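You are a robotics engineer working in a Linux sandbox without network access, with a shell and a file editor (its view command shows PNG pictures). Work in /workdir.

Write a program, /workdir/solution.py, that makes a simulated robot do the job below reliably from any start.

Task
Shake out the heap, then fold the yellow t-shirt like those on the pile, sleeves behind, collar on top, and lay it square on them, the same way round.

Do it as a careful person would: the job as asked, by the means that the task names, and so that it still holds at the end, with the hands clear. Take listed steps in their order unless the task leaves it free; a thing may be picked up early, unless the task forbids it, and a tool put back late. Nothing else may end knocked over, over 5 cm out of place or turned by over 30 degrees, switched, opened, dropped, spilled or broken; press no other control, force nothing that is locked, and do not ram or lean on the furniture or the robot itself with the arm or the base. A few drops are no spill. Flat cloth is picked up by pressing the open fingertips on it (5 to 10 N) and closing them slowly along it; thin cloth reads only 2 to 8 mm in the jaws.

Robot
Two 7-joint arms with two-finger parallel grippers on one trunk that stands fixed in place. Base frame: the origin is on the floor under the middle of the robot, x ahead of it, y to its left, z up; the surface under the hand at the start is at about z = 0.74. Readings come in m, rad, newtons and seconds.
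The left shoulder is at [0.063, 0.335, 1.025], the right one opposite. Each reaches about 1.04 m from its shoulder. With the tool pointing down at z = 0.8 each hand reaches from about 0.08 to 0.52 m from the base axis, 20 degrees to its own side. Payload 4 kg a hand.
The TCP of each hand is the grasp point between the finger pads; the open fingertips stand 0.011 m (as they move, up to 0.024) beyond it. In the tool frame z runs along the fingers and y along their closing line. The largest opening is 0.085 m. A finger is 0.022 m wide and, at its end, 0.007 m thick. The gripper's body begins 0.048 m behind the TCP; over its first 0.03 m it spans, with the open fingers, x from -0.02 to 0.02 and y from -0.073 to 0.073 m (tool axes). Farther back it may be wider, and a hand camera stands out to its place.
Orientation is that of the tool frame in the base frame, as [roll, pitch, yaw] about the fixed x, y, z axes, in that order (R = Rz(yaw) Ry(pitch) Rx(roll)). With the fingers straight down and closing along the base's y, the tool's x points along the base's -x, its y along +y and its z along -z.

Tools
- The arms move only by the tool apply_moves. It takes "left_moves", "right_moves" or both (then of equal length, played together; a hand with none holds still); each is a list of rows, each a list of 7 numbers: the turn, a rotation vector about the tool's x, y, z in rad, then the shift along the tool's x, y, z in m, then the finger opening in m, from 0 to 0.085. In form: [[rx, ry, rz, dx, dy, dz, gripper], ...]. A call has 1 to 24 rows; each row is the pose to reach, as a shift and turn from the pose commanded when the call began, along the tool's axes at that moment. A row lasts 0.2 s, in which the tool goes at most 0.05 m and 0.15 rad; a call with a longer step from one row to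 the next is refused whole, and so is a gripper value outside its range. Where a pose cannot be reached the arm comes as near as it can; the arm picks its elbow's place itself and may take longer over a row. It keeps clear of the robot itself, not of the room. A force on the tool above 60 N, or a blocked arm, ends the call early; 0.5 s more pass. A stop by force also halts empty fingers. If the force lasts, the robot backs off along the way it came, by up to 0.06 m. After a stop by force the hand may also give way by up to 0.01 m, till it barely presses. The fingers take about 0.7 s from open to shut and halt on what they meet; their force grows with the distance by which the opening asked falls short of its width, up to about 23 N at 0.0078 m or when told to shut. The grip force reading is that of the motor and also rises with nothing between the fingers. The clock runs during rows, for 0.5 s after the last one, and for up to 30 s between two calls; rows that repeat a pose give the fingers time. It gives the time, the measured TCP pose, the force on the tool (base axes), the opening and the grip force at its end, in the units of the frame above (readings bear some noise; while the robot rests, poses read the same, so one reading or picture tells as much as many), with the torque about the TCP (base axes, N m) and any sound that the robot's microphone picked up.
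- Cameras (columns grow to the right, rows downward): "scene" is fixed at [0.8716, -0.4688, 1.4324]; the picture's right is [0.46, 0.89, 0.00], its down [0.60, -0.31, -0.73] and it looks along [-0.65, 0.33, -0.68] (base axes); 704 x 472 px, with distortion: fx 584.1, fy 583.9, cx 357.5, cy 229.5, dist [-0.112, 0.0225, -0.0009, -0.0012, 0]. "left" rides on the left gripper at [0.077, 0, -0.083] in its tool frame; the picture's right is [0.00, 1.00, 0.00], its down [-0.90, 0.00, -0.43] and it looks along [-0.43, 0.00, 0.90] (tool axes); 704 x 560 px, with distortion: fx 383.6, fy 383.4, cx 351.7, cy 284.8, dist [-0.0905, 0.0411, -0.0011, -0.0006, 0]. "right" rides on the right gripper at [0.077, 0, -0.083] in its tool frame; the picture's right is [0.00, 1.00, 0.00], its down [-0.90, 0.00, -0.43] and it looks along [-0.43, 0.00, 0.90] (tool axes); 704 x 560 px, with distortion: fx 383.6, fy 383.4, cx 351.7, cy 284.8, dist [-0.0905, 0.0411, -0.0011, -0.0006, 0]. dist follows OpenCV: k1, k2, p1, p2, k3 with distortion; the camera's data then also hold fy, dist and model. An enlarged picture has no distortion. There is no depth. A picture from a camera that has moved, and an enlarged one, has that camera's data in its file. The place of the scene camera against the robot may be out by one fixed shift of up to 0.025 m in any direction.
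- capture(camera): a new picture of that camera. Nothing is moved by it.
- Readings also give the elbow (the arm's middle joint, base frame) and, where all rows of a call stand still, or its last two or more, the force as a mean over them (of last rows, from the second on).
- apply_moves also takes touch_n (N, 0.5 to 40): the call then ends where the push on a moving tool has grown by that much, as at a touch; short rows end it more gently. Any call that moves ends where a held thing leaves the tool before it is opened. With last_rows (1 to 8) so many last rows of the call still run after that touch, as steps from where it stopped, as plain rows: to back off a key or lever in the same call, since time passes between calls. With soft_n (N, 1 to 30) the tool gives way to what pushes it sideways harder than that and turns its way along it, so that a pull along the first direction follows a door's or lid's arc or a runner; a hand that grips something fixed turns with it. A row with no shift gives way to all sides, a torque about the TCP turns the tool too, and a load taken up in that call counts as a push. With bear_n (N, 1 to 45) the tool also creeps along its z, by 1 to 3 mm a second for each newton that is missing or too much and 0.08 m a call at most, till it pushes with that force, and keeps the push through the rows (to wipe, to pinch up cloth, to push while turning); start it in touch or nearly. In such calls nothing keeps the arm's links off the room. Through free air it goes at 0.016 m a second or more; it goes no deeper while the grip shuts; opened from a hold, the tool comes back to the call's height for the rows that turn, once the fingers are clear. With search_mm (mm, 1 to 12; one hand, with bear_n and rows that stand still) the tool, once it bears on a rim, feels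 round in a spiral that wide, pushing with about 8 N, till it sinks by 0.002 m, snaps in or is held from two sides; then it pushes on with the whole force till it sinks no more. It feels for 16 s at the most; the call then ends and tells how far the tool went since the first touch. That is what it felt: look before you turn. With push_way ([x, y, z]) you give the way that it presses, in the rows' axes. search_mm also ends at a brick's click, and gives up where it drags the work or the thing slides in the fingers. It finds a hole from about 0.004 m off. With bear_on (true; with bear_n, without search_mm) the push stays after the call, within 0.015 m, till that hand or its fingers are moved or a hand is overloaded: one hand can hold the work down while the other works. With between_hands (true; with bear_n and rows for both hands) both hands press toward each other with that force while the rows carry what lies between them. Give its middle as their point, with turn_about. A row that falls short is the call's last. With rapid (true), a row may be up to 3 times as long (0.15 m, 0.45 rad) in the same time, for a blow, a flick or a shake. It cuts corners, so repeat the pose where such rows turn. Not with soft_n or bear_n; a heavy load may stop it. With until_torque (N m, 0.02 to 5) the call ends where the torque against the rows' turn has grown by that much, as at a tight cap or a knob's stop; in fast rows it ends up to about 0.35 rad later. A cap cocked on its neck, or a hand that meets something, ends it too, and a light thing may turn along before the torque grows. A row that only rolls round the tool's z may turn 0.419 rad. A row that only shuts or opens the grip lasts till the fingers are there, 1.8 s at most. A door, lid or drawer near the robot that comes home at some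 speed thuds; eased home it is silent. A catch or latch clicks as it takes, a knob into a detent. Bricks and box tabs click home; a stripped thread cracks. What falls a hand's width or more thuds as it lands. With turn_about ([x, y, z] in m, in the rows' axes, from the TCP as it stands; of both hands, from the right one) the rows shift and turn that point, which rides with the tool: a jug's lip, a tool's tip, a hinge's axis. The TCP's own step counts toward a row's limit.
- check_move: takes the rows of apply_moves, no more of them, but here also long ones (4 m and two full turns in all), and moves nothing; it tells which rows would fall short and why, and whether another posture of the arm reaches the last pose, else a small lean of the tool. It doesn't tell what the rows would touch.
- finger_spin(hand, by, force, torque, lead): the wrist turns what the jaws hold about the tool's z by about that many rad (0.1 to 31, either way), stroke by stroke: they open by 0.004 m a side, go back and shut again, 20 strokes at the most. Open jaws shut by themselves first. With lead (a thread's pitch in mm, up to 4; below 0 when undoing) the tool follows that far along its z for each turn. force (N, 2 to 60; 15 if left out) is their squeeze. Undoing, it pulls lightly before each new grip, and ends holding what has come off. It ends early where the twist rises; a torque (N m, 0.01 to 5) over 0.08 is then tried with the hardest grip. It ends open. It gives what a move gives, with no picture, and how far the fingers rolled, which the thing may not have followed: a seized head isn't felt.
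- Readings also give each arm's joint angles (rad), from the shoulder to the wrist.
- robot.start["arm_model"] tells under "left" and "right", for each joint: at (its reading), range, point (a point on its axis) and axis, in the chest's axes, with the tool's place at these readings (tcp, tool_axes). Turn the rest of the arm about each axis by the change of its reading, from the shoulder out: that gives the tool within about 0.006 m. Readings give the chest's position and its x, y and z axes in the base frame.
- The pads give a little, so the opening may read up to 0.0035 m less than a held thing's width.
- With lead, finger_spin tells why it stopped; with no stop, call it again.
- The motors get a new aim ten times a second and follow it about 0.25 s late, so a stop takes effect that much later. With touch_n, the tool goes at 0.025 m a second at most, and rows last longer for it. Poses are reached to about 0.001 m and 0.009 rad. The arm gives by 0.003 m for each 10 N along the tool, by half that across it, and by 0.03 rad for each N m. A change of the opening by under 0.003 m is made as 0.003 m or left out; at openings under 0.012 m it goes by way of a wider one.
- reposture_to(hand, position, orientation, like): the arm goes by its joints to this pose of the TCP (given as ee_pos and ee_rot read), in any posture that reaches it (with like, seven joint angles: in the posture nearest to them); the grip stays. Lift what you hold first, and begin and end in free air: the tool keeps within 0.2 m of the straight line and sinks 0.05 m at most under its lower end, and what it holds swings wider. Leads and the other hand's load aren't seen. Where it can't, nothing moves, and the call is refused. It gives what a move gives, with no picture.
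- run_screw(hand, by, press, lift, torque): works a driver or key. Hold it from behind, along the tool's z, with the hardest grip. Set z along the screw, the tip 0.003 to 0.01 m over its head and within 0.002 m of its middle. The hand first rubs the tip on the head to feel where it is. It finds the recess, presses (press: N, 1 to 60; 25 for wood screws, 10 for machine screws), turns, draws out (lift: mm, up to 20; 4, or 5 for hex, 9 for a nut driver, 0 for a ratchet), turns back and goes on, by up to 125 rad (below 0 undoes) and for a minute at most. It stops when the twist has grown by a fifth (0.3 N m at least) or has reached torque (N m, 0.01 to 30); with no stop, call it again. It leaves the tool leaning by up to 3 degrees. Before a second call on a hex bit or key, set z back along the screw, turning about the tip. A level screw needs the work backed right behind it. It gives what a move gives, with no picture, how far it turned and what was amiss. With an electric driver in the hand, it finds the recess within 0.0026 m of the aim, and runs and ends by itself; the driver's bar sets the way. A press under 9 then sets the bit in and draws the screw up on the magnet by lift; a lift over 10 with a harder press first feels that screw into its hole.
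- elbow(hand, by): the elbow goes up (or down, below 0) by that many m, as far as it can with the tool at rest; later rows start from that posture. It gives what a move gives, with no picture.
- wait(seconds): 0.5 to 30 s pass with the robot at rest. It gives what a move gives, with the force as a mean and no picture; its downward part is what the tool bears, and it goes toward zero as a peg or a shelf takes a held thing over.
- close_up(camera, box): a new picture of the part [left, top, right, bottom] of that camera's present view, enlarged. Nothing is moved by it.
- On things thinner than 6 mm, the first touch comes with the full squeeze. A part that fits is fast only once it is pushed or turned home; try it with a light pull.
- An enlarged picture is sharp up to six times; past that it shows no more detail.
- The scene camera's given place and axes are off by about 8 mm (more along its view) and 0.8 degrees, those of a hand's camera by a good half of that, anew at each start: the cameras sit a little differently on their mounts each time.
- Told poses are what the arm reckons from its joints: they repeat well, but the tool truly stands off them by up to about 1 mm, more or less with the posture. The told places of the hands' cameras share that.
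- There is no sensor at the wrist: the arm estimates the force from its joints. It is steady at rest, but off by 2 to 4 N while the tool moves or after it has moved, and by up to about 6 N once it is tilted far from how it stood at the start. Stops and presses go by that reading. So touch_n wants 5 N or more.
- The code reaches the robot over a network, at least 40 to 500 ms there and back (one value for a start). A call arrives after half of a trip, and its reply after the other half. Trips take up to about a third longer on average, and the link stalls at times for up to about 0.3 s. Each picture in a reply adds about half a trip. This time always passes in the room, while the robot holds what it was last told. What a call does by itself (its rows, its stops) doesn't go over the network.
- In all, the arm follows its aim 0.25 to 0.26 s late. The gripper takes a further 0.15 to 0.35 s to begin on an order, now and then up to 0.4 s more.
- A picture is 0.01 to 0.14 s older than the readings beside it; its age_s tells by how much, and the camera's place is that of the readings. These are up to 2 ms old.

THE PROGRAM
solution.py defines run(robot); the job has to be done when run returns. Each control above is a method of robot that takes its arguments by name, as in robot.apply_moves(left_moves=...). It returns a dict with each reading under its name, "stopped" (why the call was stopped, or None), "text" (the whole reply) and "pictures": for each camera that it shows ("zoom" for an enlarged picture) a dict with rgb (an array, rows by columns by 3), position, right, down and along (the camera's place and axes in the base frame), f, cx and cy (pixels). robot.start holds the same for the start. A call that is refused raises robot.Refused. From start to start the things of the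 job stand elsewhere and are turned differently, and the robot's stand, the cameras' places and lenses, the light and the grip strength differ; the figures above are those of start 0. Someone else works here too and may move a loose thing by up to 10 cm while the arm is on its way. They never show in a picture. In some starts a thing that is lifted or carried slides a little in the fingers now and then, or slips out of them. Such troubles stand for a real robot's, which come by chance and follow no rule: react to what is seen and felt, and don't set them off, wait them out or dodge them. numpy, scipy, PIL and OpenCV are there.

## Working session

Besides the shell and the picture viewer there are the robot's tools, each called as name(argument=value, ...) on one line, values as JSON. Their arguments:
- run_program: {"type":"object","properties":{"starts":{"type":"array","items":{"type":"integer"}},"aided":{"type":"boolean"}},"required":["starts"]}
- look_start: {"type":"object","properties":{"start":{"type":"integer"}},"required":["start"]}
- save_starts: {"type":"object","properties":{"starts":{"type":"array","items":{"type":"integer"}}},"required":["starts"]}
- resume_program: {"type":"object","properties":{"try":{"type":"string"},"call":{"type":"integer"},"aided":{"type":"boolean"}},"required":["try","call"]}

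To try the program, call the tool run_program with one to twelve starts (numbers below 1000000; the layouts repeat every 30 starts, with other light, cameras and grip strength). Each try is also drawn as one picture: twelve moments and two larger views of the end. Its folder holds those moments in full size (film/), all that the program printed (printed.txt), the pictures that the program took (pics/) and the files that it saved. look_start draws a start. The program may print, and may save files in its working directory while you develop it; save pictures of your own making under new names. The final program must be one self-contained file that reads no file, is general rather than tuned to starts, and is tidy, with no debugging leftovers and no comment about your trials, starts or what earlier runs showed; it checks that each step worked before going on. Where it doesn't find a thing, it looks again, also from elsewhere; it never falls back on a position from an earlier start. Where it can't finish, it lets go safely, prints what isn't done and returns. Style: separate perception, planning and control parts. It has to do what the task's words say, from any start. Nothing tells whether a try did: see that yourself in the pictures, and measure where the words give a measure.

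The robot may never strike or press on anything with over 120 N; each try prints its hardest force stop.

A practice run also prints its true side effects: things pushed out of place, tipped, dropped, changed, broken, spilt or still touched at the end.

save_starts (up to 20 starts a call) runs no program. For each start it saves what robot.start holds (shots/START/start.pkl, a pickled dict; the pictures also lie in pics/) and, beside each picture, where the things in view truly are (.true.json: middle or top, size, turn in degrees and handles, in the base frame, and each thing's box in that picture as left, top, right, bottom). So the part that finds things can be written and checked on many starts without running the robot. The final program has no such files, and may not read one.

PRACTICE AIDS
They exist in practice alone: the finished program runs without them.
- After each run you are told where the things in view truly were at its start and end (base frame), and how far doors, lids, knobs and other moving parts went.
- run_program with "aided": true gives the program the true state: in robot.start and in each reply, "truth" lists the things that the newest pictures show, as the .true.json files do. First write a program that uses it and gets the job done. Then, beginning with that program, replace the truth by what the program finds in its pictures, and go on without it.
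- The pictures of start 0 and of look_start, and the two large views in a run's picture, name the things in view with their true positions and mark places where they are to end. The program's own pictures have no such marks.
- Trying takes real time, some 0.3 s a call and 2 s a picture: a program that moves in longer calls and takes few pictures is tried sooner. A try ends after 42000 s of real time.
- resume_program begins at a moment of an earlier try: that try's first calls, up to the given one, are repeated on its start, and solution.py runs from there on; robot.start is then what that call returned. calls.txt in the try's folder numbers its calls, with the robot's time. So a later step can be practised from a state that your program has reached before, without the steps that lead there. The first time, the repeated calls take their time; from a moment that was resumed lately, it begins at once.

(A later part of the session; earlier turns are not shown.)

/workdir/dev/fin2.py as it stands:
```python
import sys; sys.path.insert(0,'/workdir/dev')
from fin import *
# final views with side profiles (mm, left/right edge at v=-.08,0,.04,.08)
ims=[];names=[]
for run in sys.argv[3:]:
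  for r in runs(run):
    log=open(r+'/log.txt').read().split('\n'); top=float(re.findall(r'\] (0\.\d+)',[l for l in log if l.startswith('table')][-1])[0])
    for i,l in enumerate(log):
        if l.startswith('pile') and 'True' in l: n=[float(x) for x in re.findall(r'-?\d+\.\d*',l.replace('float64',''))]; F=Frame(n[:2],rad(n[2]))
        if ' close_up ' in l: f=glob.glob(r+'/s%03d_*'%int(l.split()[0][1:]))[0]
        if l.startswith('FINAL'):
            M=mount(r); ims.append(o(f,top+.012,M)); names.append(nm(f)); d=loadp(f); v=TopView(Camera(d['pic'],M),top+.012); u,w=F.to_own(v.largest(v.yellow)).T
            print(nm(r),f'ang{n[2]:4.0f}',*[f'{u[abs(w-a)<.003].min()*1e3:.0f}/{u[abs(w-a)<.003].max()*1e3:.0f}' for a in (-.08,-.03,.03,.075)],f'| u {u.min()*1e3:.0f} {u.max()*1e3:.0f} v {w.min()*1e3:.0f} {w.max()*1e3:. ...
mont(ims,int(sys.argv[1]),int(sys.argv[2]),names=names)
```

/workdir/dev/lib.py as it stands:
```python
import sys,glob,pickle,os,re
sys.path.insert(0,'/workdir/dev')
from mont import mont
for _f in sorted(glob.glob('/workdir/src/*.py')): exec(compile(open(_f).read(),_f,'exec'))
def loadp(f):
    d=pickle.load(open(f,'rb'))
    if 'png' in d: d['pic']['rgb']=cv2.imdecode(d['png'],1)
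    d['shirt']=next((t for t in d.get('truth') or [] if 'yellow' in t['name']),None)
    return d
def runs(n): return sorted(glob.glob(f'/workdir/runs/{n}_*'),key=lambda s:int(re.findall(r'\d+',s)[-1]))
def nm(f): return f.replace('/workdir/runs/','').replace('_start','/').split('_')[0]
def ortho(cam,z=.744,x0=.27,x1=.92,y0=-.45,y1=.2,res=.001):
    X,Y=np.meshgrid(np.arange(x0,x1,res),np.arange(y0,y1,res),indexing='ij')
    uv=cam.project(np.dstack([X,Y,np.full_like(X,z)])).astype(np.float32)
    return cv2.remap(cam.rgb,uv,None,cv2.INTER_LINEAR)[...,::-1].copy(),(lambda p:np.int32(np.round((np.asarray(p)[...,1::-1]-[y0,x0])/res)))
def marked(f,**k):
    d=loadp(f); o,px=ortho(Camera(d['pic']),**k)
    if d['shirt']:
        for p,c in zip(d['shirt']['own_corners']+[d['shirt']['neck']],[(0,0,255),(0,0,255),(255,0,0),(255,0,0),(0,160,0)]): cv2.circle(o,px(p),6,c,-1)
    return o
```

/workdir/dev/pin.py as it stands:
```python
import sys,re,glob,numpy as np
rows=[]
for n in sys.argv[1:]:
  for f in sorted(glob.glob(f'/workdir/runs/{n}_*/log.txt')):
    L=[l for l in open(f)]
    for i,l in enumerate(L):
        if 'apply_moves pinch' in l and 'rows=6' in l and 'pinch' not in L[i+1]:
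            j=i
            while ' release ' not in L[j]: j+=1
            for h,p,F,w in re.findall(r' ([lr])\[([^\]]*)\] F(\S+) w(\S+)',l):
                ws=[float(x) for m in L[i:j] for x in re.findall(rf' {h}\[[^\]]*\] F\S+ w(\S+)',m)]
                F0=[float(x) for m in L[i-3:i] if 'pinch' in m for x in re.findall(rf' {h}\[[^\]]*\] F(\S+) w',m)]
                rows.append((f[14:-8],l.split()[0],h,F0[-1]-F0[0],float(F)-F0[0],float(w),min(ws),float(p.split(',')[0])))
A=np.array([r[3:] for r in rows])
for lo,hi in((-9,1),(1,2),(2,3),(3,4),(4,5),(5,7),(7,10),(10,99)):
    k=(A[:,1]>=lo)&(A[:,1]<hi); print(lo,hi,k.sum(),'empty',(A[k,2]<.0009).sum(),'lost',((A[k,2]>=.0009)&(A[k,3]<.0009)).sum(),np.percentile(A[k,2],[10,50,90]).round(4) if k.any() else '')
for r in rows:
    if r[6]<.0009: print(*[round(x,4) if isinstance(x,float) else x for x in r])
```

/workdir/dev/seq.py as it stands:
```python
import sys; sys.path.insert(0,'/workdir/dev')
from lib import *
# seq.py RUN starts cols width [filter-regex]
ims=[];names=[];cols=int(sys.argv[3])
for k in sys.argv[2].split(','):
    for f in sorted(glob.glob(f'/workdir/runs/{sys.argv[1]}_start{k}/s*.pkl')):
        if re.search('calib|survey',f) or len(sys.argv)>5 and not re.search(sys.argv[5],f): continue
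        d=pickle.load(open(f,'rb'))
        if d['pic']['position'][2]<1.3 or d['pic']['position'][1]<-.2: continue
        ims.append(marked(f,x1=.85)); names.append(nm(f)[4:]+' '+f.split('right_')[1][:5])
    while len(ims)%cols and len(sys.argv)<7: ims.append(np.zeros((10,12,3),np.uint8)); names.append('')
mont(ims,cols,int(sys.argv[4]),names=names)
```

View /workdir/pics/m.png

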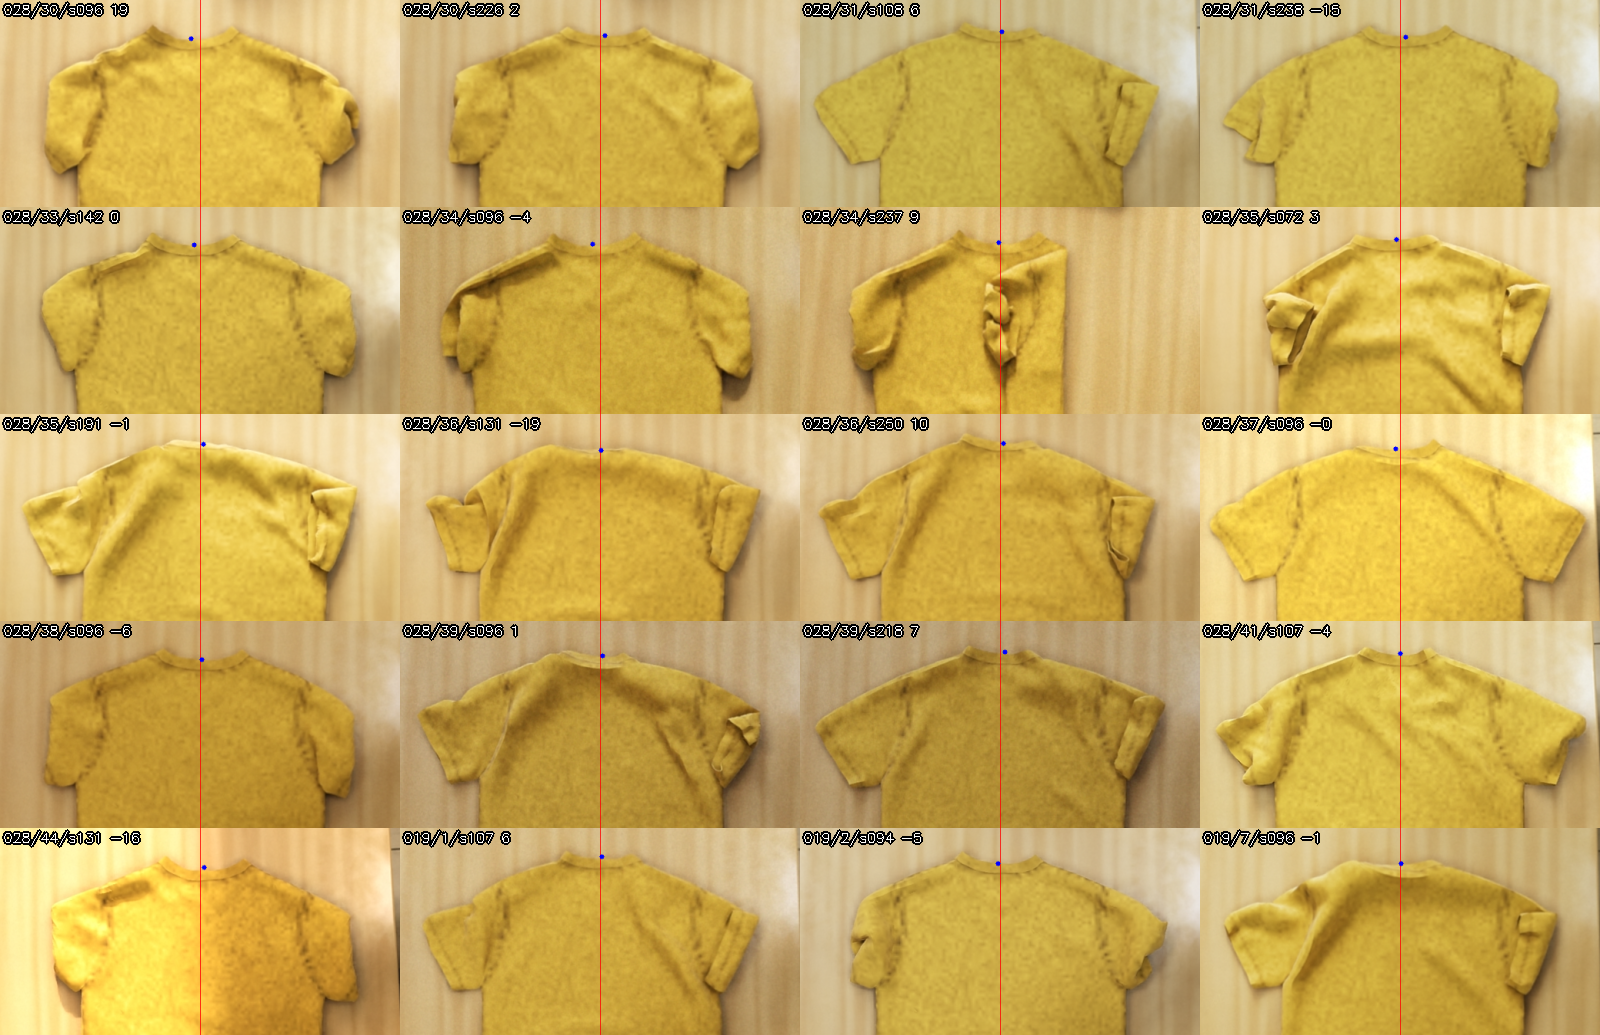

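run_program(starts=[32,40,42,43,45,46,48,49,61,66,71,95], aided=true)

```text
start 32: the program ran to its end; ended at 395 s after 140 calls; force stops 0; side effects: none; picture: runs/029_start32/film.png
truly, at the start (base frame, m): yellow t-shirt middle [0.485, -0.261, 0.768], its own corners (two of the hem, then the upper outer ends) [[0.51, -0.2, 0.742], [0.42, -0.219, 0.742], [0.39, -0.246, 0.741], [0.572, -0.226, 0.741]], the middle of its top edge [0.453, -0.357, 0.742], 20% lying open; folded blue t-shirt middle [0.528, -0.525, 0.771], turned -96.0 degrees; folded red t-shirt middle [0.535, -0.536, 0.75], turned -98.0 degrees
truly, at the end (base frame, m): yellow t-shirt middle [0.518, -0.527, 0.798], its own corners (two of the hem, then the upper outer ends) [[0.604, -0.524, 0.788], [0.583, -0.552, 0.788], [0.551, -0.493, 0.793], [0.581, -0.556, 0.813]], the middle of its top edge [0.623, -0.542, 0.783], 25% lying open; folded blue t-shirt middle [0.528, -0.525, 0.771], turned -96.0 degrees; folded red t-shirt middle [0.535, -0.536, 0.75], turned -98.0 degrees
The shirt lies folded on the pile.

start 40: the program ran to its end; ended at 418 s after 151 calls; force stops 0; side effects: none; picture: runs/029_start40/film.png
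truly, at the start (base frame, m): yellow t-shirt middle [0.477, -0.287, 0.767], its own corners (two of the hem, then the upper outer ends) [[0.48, -0.297, 0.741], [0.493, -0.24, 0.741], [0.503, -0.201, 0.742], [0.455, -0.376, 0.741]], the middle of its top edge [0.558, -0.216, 0.743], 24% lying open; folded blue t-shirt middle [0.453, -0.568, 0.771], turned -76.0 degrees; folded red t-shirt middle [0.464, -0.565, 0.75], turned -78.0 degrees
truly, at the end (base frame, m): yellow t-shirt middle [0.444, -0.574, 0.799], its own corners (two of the hem, then the upper outer ends) [[0.493, -0.534, 0.805], [0.522, -0.59, 0.785], [0.467, -0.556, 0.793], [0.483, -0.598, 0.799]], the middle of its top edge [0.548, -0.537, 0.783], 25% lying open; folded blue t-shirt middle [0.453, -0.568, 0.771], turned -76.0 degrees; folded red t-shirt middle [0.464, -0.565, 0.75], turned -78.0 degrees
The shirt lies folded on the pile.

start 42: the program ran to its end; ended at 403 s after 152 calls; force stops 0; side effects: none; picture: runs/029_start42/film.png
truly, at the start (base frame, m): yellow t-shirt middle [0.496, -0.264, 0.767], its own corners (two of the hem, then the upper outer ends) [[0.503, -0.256, 0.741], [0.448, -0.275, 0.741], [0.409, -0.287, 0.742], [0.583, -0.236, 0.741]], the middle of its top edge [0.393, -0.232, 0.743], 24% lying open; folded blue t-shirt middle [0.502, -0.545, 0.771], turned -99.0 degrees; folded red t-shirt middle [0.508, -0.558, 0.75], turned -100.0 degrees
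truly, at the end (base frame, m): yellow t-shirt middle [0.498, -0.547, 0.798], its own corners (two of the hem, then the upper outer ends) [[0.566, -0.55, 0.786], [0.554, -0.572, 0.792], [0.496, -0.56, 0.791], [0.546, -0.57, 0.804]], the middle of its top edge [0.618, -0.554, 0.783], 28% lying open; folded blue t-shirt middle [0.502, -0.545, 0.771], turned -99.0 degrees; folded red t-shirt middle [0.508, -0.558, 0.75], turned -100.0 degrees
The shirt lies folded on the pile.

start 43: the program ran to its end; ended at 408 s after 151 calls; force stops 0; side effects: none; picture: runs/029_start43/film.png
truly, at the start (base frame, m): yellow t-shirt middle [0.463, -0.274, 0.767], its own corners (two of the hem, then the upper outer ends) [[0.455, -0.281, 0.741], [0.513, -0.27, 0.741], [0.552, -0.264, 0.742], [0.373, -0.289, 0.741]], the middle of its top edge [0.56, -0.32, 0.743], 24% lying open; folded blue t-shirt middle [0.536, -0.548, 0.771], turned -95.0 degrees; folded red t-shirt middle [0.543, -0.559, 0.75], turned -97.0 degrees
truly, at the end (base frame, m): yellow t-shirt middle [0.526, -0.55, 0.798], its own corners (two of the hem, then the upper outer ends) [[0.575, -0.549, 0.817], [0.601, -0.579, 0.787], [0.522, -0.574, 0.797], [0.525, -0.515, 0.79]], the middle of its top edge [0.644, -0.563, 0.784], 27% lying open; folded blue t-shirt middle [0.536, -0.548, 0.771], turned -95.0 degrees; folded red t-shirt middle [0.543, -0.559, 0.75], turned -97.0 degrees
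The shirt lies folded on the pile.

start 45: the program ran to its end; ended at 823 s after 264 calls; force stops 0; side effects: none; picture: runs/029_start45/film.png
truly, at the start (base frame, m): yellow t-shirt middle [0.474, -0.279, 0.768], its own corners (two of the hem, then the upper outer ends) [[0.442, -0.336, 0.742], [0.534, -0.327, 0.742], [0.567, -0.304, 0.741], [0.384, -0.304, 0.741]], the middle of its top edge [0.516, -0.186, 0.742], 21% lying open; folded blue t-shirt middle [0.488, -0.551, 0.771], turned -88.0 degrees; folded red t-shirt middle [0.498, -0.555, 0.75], turned -90.0 degrees
truly, at the end (base frame, m): yellow t-shirt middle [0.478, -0.552, 0.796], its own corners (two of the hem, then the upper outer ends) [[0.553, -0.531, 0.786], [0.549, -0.585, 0.788], [0.502, -0.535, 0.793], [0.539, -0.573, 0.806]], the middle of its top edge [0.598, -0.527, 0.783], 27% lying open; folded blue t-shirt middle [0.488, -0.551, 0.771], turned -88.0 degrees
Setback: the shirt does not lie flat and face down.
The shirt lies folded on the pile.

start 46: the program ran to its end; ended at 448 s after 163 calls; force stops 0; side effects: none; picture: runs/029_start46/film.png
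truly, at the start (base frame, m): yellow t-shirt middle [0.487, -0.255, 0.767], its own corners (two of the hem, then the upper outer ends) [[0.487, -0.244, 0.741], [0.46, -0.296, 0.741], [0.441, -0.331, 0.742], [0.53, -0.174, 0.741]], the middle of its top edge [0.391, -0.303, 0.743], 24% lying open; folded blue t-shirt middle [0.475, -0.53, 0.771], turned -86.0 degrees; folded red t-shirt middle [0.486, -0.533, 0.75], turned -88.0 degrees
truly, at the end (base frame, m): yellow t-shirt middle [0.472, -0.536, 0.797], its own corners (two of the hem, then the upper outer ends) [[0.548, -0.529, 0.784], [0.546, -0.552, 0.789], [0.468, -0.579, 0.791], [0.545, -0.528, 0.805]], the middle of its top edge [0.589, -0.531, 0.782], 26% lying open; folded blue t-shirt middle [0.475, -0.531, 0.771], turned -86.0 degrees; folded red t-shirt middle [0.486, -0.533, 0.75], turned -88.0 degrees
The shirt lies folded on the pile.

start 48: the program ran to its end; ended at 402 s after 151 calls; force stops 0; side effects: none; picture: runs/029_start48/film.png
truly, at the start (base frame, m): yellow t-shirt middle [0.47, -0.265, 0.768], its own corners (two of the hem, then the upper outer ends) [[0.409, -0.243, 0.742], [0.432, -0.332, 0.742], [0.46, -0.361, 0.741], [0.431, -0.181, 0.741]], the middle of its top edge [0.568, -0.293, 0.742], 21% lying open; folded blue t-shirt middle [0.501, -0.574, 0.771], turned -83.0 degrees; folded red t-shirt middle [0.512, -0.574, 0.75], turned -85.0 degrees
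truly, at the end (base frame, m): yellow t-shirt middle [0.498, -0.579, 0.797], its own corners (two of the hem, then the upper outer ends) [[0.57, -0.573, 0.794], [0.57, -0.589, 0.787], [0.506, -0.603, 0.79], [0.53, -0.566, 0.804]], the middle of its top edge [0.605, -0.565, 0.783], 26% lying open; folded blue t-shirt middle [0.501, -0.574, 0.771], turned -83.0 degrees; folded red t-shirt middle [0.512, -0.574, 0.75], turned -85.0 degrees
The shirt lies folded on the pile.

start 49: the program ran to its end; ended at 449 s after 162 calls; force stops 0; side effects: none; picture: runs/029_start49/film.png
truly, at the start (base frame, m): yellow t-shirt middle [0.481, -0.259, 0.768], its own corners (two of the hem, then the upper outer ends) [[0.477, -0.194, 0.742], [0.404, -0.25, 0.742], [0.389, -0.287, 0.741], [0.543, -0.19, 0.741]], the middle of its top edge [0.493, -0.36, 0.742], 20% lying open; folded blue t-shirt middle [0.545, -0.567, 0.771], turned -102.0 degrees; folded red t-shirt middle [0.551, -0.578, 0.75], turned -104.0 degrees
truly, at the end (base frame, m): yellow t-shirt middle [0.539, -0.567, 0.797], its own corners (two of the hem, then the upper outer ends) [[0.626, -0.574, 0.792], [0.61, -0.606, 0.786], [0.536, -0.579, 0.794], [0.601, -0.601, 0.811]], the middle of its top edge [0.651, -0.586, 0.783], 25% lying open; folded blue t-shirt middle [0.545, -0.567, 0.771], turned -102.0 degrees; folded red t-shirt middle [0.551, -0.578, 0.75], turned -104.0 degrees
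The shirt lies folded on the pile.

start 61: the program ran to its end; ended at 495 s after 175 calls; force stops 0; side effects: none; picture: runs/029_start61/film.png
truly, at the start (base frame, m): yellow t-shirt middle [0.471, -0.276, 0.768], its own corners (two of the hem, then the upper outer ends) [[0.419, -0.316, 0.742], [0.506, -0.344, 0.742], [0.546, -0.336, 0.741], [0.378, -0.263, 0.741]], the middle of its top edge [0.547, -0.208, 0.742], 20% lying open; folded blue t-shirt middle [0.503, -0.609, 0.771], turned -88.0 degrees; folded red t-shirt middle [0.513, -0.613, 0.75], turned -90.0 degrees
truly, at the end (base frame, m): yellow t-shirt middle [0.495, -0.612, 0.798], its own corners (two of the hem, then the upper outer ends) [[0.572, -0.608, 0.789], [0.588, -0.643, 0.785], [0.496, -0.615, 0.786], [0.522, -0.575, 0.796]], the middle of its top edge [0.598, -0.609, 0.783], 24% lying open; folded blue t-shirt middle [0.503, -0.609, 0.771], turned -88.0 degrees; folded red t-shirt middle [0.513, -0.613, 0.75], turned -90.0 degrees
The shirt lies folded on the pile.

start 66: the program ran to its end; ended at 401 s after 150 calls; force stops 0; side effects: none; picture: runs/029_start66/film.png
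truly, at the start (base frame, m): yellow t-shirt middle [0.473, -0.278, 0.768], its own corners (two of the hem, then the upper outer ends) [[0.437, -0.333, 0.742], [0.529, -0.331, 0.742], [0.564, -0.311, 0.741], [0.382, -0.296, 0.741]], the middle of its top edge [0.523, -0.19, 0.742], 20% lying open; folded blue t-shirt middle [0.461, -0.559, 0.771], turned -76.0 degrees; folded red t-shirt middle [0.471, -0.556, 0.75], turned -78.0 degrees
truly, at the end (base frame, m): yellow t-shirt middle [0.452, -0.562, 0.798], its own corners (two of the hem, then the upper outer ends) [[0.54, -0.528, 0.787], [0.532, -0.567, 0.79], [0.443, -0.556, 0.791], [0.471, -0.552, 0.797]], the middle of its top edge [0.552, -0.539, 0.783], 24% lying open; folded blue t-shirt middle [0.46, -0.559, 0.771], turned -76.0 degrees; folded red t-shirt middle [0.471, -0.556, 0.75], turned -78.0 degrees
The shirt lies folded on the pile.

start 71: the program ran to its end; ended at 395 s after 151 calls; force stops 0; side effects: none; picture: runs/029_start71/film.png
truly, at the start (base frame, m): yellow t-shirt middle [0.48, -0.259, 0.768], its own corners (two of the hem, then the upper outer ends) [[0.471, -0.194, 0.742], [0.403, -0.256, 0.742], [0.39, -0.294, 0.741], [0.537, -0.186, 0.741]], the middle of its top edge [0.5, -0.359, 0.742], 20% lying open; folded blue t-shirt middle [0.473, -0.607, 0.771], turned -70.0 degrees; folded red t-shirt middle [0.483, -0.608, 0.75], turned -71.0 degrees
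truly, at the end (base frame, m): yellow t-shirt middle [0.465, -0.613, 0.8], its own corners (two of the hem, then the upper outer ends) [[0.528, -0.551, 0.783], [0.54, -0.597, 0.787], [0.475, -0.642, 0.799], [0.481, -0.623, 0.811]], the middle of its top edge [0.554, -0.563, 0.783], 24% lying open; folded blue t-shirt middle [0.473, -0.607, 0.771], turned -70.0 degrees; folded red t-shirt middle [0.483, -0.608, 0.75], turned -71.0 degrees
The shirt lies folded on the pile.

start 95: the program ran to its end; ended at 464 s after 164 calls; force stops 0; side effects: none; picture: runs/029_start95/film.png
truly, at the start (base frame, m): yellow t-shirt middle [0.478, -0.259, 0.768], its own corners (two of the hem, then the upper outer ends) [[0.458, -0.197, 0.742], [0.401, -0.269, 0.742], [0.396, -0.309, 0.741], [0.522, -0.177, 0.741]], the middle of its top edge [0.515, -0.354, 0.742], 20% lying open; folded blue t-shirt middle [0.498, -0.59, 0.771], turned -80.0 degrees; folded red t-shirt middle [0.509, -0.587, 0.75], turned -82.0 degrees
truly, at the end (base frame, m): yellow t-shirt middle [0.491, -0.592, 0.798], its own corners (two of the hem, then the upper outer ends) [[0.57, -0.555, 0.795], [0.579, -0.607, 0.787], [0.517, -0.632, 0.794], [0.517, -0.603, 0.802]], the middle of its top edge [0.59, -0.56, 0.783], 26% lying open; folded blue t-shirt middle [0.498, -0.59, 0.771], turned -80.0 degrees; folded red t-shirt middle [0.509, -0.587, 0.75], turned -82.0 degrees
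The shirt lies folded on the pile.
```

```bash
cd /workdir; cp -r src dev/src029; python3 dev/fin2.py 4 390 029; grep -e ^FINAL -e ^bundle runs/029_*/log.txt | cut -c15- | sed 's/.log.txt//'
```

```text
029/32 ang  -5 -77/83 -82/86 -93/94 -93/95 | u -95 96 v -114 106 0.823 {}
029/40 ang  14 -81/84 -89/90 -96/94 -95/94 | u -97 96 v -111 108 0.822 {}
029/42 ang  -8 -79/82 -87/85 -96/89 -99/89 | u -100 98 v -110 120 0.822 {}
029/43 ang  -4 -81/94 -85/102 -92/102 -93/97 | u -95 103 v -115 115 0.825 {}
029/45 ang   3 -84/86 -91/93 -99/97 -99/88 | u -102 97 v -116 114 0.819 {}
029/46 ang   5 -75/84 -80/89 -90/94 -93/94 | u -94 95 v -110 114 0.822 {}
029/48 ang   7 -78/86 -82/92 -91/90 -95/88 | u -95 92 v -113 120 0.822 {}
029/49 ang -11 -76/79 -87/79 -97/89 -100/85 | u -101 89 v -113 110 0.822 {}
029/61 ang   2 -76/85 -79/92 -83/94 -84/90 | u -85 97 v -111 111 0.826 {}
029/66 ang  14 -77/81 -80/83 -86/90 -87/91 | u -88 93 v -111 110 0.824 {}
029/71 ang  21 -78/81 -83/81 -88/81 -83/84 | u -88 84 v -109 109 0.828 {}
029/95 ang  11 -82/81 -88/90 -96/90 -96/85 | u -97 92 v -114 117 0.824 {}
32:bundle [0.5578, 0.0243] 446.6746 [0.173, 0.2261] 0.896 True
32:FINAL [-0.0002, 0.0052, 0.0071, 0.0027, 0.0081, 0.0012, 0.0078, 0.0042] [0.1904, 0.2202] 0.0
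40:bundle [0.5584, 0.0091] 445.4678 [0.1755, 0.223] 0.9207 True
40:FINAL [0.0001, 0.0039, 0.0081, 0.0026, 0.0036, -0.0021, 0.0078, 0.008] [0.1929, 0.2185] 0.0
42:bundle [0.5673, 0.0207] 448.3281 [0.1767, 0.2248] 0.9238 True
42:FINAL [0.0135, 0.0156, 0.0126, -0.0003, 0.0034, 0.0012, 0.0109, 0.0125] [0.1987, 0.2299] 0.0
43:bundle [0.5708, 0.0264] 447.8743 [0.1838, 0.2295] 0.9418 True
43:FINAL [0.0071, 0.0036, 0.0054, 0.0049, 0.0066, 0.0026, 0.0137, 0.0129] [0.1975, 0.2298] 0.0
45:bundle [0.5733, 0.0297] 447.0281 [0.1782, 0.2213] 0.9261 True
45:FINAL [0.007, 0.0037, 0.0142, 0.0108, 0.0093, 0.0032, 0.0089, 0.0012] [0.1988, 0.2301] 0.0
46:bundle [0.5507, 0.0118] 447.7303 [0.1681, 0.2195] 0.9342 True
46:FINAL [0.0081, 0.006, 0.007, -0.0058, 0.0041, 0.0, 0.0073, 0.0131] [0.1891, 0.2245] 0.0
48:bundle [0.5676, 0.0172] 449.1437 [0.1697, 0.2216] 0.9191 True
48:FINAL [0.0123, 0.0145, 0.0063, -0.0013, 0.0054, 0.0024, 0.003, 0.0152] [0.1868, 0.2331] 0.0
49:bundle [0.5678, 0.0275] 447.5614 [0.1711, 0.2178] 0.9371 True
49:FINAL [0.0031, 0.0104, 0.0124, -0.0054, 0.0058, -0.0042, 0.0012, -0.002] [0.1899, 0.2236] 0.0
61:bundle [0.5647, 0.0137] 448.9054 [0.169, 0.2262] 0.916 True
61:FINAL [0.0033, 0.006, -0.0034, 0.0003, 0.0031, 0.0008, 0.008, -0.0006] [0.1818, 0.2214] 0.0
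66:bundle [0.567, 0.0068] 449.9782 [0.168, 0.2205] 0.9395 True
66:FINAL [0.0039, 0.0074, -0.0002, -0.0008, 0.0046, -0.0041, 0.0056, 0.005] [0.1809, 0.2215] 0.0
71:bundle [0.5694, 0.0129] 90.9224 [0.1638, 0.2166] 0.9134 True
71:FINAL [0.0022, 0.0003, 0.0001, 0.0003, 0.0018, -0.0078, -0.0043, 0.007] [0.172, 0.218] 0.0
95:bundle [0.5775, 0.0123] 448.7133 [0.168, 0.2229] 0.9357 True
95:FINAL [0.0097, 0.0117, 0.0075, 0.005, 0.0065, -0.0025, 0.0027, 0.011] [0.1886, 0.2315] 0.0
```

View /workdir/pics/m.png

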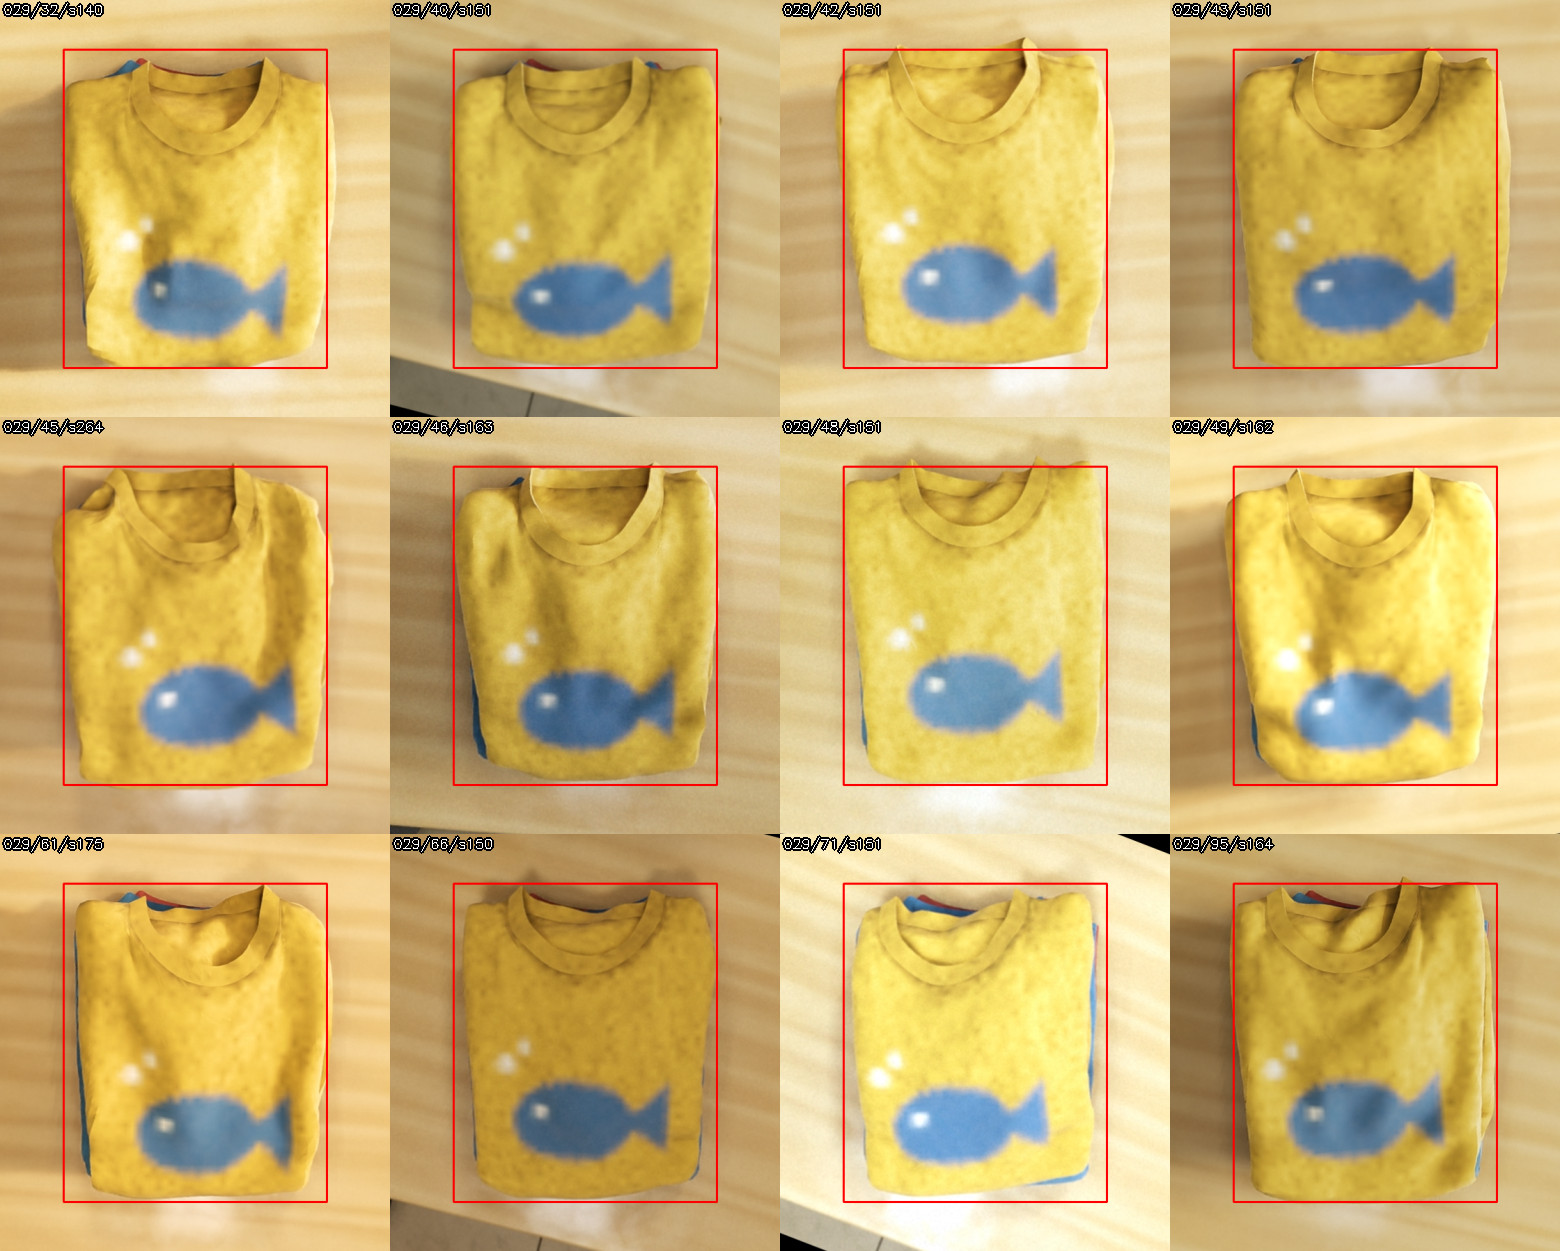

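View /workdir/runs/029_start71/film.png

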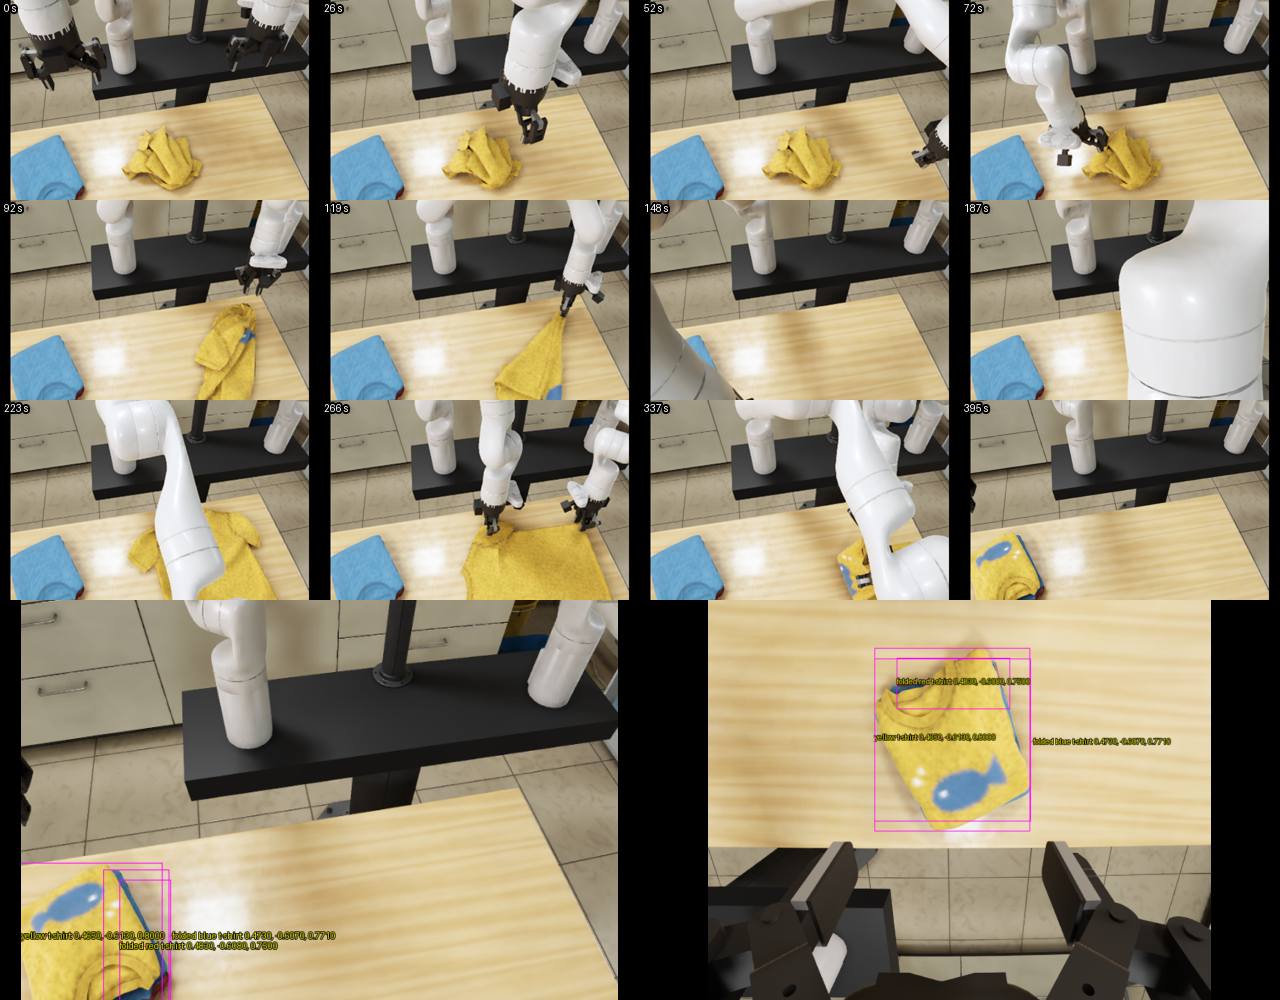

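```bash
cd /workdir && python3 dev/seq.py 029 45,61 9 175; grep -v '^#' runs/029_start45/log.txt | grep -v plans | cut -c1-100 | head -30; python3 dev/pin.py 029 | tail -12; grep -h SHORT runs/029*/log.txt | awk '{print $3}' | sort | uniq -c; grep -c "out of reach" runs/029*/log.txt; ls runs/029_start71 runs/029_start71/pics runs/029_start71/film | head -90
```

```text
VAR {}
mount [0.0003, 0.0005, -0.005, 0.0035, -0.0018, -0.0094, -0.0007]
table 0.7403 [0.293, 0.149] 0.7774 [0.4866, -0.5508] [0.1775, 0.2169]
hem 0.0342 0.0775
hem 0.0054 0.133
pile (array([ 0.4883, -0.55  ]), np.float64(2.6), array([0.1758, 0.2132])) True
hem 0.0054 0.133
hem 0.0086 0.1343
hem 0.0084 0.1343
hem 0.0086 0.1393
SETBACK the shirt does not lie flat and face down
hem 0.0258 0.093
hem 0.0074 0.1328
pile (array([ 0.488 , -0.5513]), np.float64(2.7), array([0.1756, 0.214 ])) True
hem 0.0074 0.1328
frame [0.5724, 0.1131] 267.0925 0.7094
frame [0.5724, 0.1131] 267.0925 0.7094
edges 0.2072 0.3159
frame [0.5972, 0.1119] 268.5114 2.4754
frame [0.57, 0.1113] 267.0514 0.3356
edges 0.2308 0.3376
frame [0.5638, 0.1164] 268.5392 5.3438
frame [0.5539, 0.1147] -89.2454 2.6605
frame [0.5793, 0.1146] 266.8392 0.3807
pile (array([ 0.488 , -0.5513]), np.float64(2.7), array([0.1757, 0.2138])) True
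bundle [0.5733, 0.0297] 447.0281 [0.1782, 0.2213] 0.9261 True
carry [[0.0719, -0.0775], [-0.066, -0.0841]] 0.1915 0.1819 0.0 0.9664
FINAL [0.007, 0.0037, 0.0142, 0.0108, 0.0093, 0.0032, 0.0089, 0.0012] [0.1988, 0.2301] 0.0
-9 1 0 empty 0 lost 0 
1 2 2 empty 0 lost 0 [0.0019 0.0025 0.0031]
2 3 4 empty 0 lost 0 [0.0024 0.0032 0.0041]
3 4 15 empty 1 lost 0 [0.0021 0.0024 0.0035]
4 5 36 empty 2 lost 0 [0.0023 0.0027 0.0042]
5 7 93 empty 1 lost 0 [0.0023 0.0032 0.0048]
7 10 49 empty 0 lost 0 [0.0025 0.005  0.007 ]
10 99 16 empty 0 lost 0 [0.0036 0.0048 0.007 ]
029_start45 #100 l 5.0 5.0 0.0 0.0 0.769
029_start45 #110 l 2.8 4.2 0.0 0.0 0.776
029_start45 #120 l 4.3 3.7 0.0 0.0 0.781
029_start45 #130 l 4.2 4.5 0.0 0.0 0.785
     24 feel
      8 pinch
runs/029_start32/log.txt:0
runs/029_start40/log.txt:0
runs/029_start42/log.txt:0
runs/029_start43/log.txt:0
runs/029_start45/log.txt:0
runs/029_start46/log.txt:0
runs/029_start48/log.txt:0
runs/029_start49/log.txt:0
runs/029_start61/log.txt:0
runs/029_start66/log.txt:0
runs/029_start71/log.txt:0
runs/029_start95/log.txt:0
runs/029_start71:
calls.txt
film
film.png
log.txt
pics
printed.txt
s004_right_calib.pkl
s007_right_calib.pkl
s010_right_calib.pkl
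s013_right_calib.pkl
s016_right_survey.pkl
s019_right_survey.pkl
s022_right_survey.pkl
s033_right_shake_out.pkl
s044_right_shake_out.pkl
s055_right_shake_out.pkl
s068_right_shake_out.pkl
s081_right_shake_out.pkl
s084_right_lay_flat.pkl
s096_right_lay_flat.pkl
s108_right_fold.pkl
s120_right_fold.pkl
s132_right_fold.pkl
s135_right_stack.pkl
s138_right_stack.pkl
s151_right_stack.pkl
solution.py

runs/029_start71/film:
00_0s.png
01_26s.png
02_52s.png
03_72s.png
04_92s.png
05_119s.png
06_148s.png
07_187s.png
08_223s.png
09_266s.png
10_337s.png
11_395s.png

runs/029_start71/pics:
000_left.json
000_left.png
000_right.json
000_right.png
000_scene.json
000_scene.png
005_right.json
005_right.png
009_right.json
009_right.png
012_right.json
012_right.png
016_right.json
016_right.png
020_zoom.json
020_zoom.png
024_zoom.json
024_zoom.png
027_zoom.json
027_zoom.png
042_zoom.json
042_zoom.png
058_zoom.json
058_zoom.png
073_zoom.json
073_zoom.png
090_zoom.json
090_zoom.png
107_zoom.json
107_zoom.png
110_zoom.json
110_zoom.png
125_zoom.json
125_zoom.png
139_zoom.json
139_zoom.png
153_zoom.json
153_zoom.png
166_zoom.json
166_zoom.png
170_zoom.json
170_zoom.png
173_zoom.json
173_zoom.png
187_zoom.json
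187_zoom.png
```

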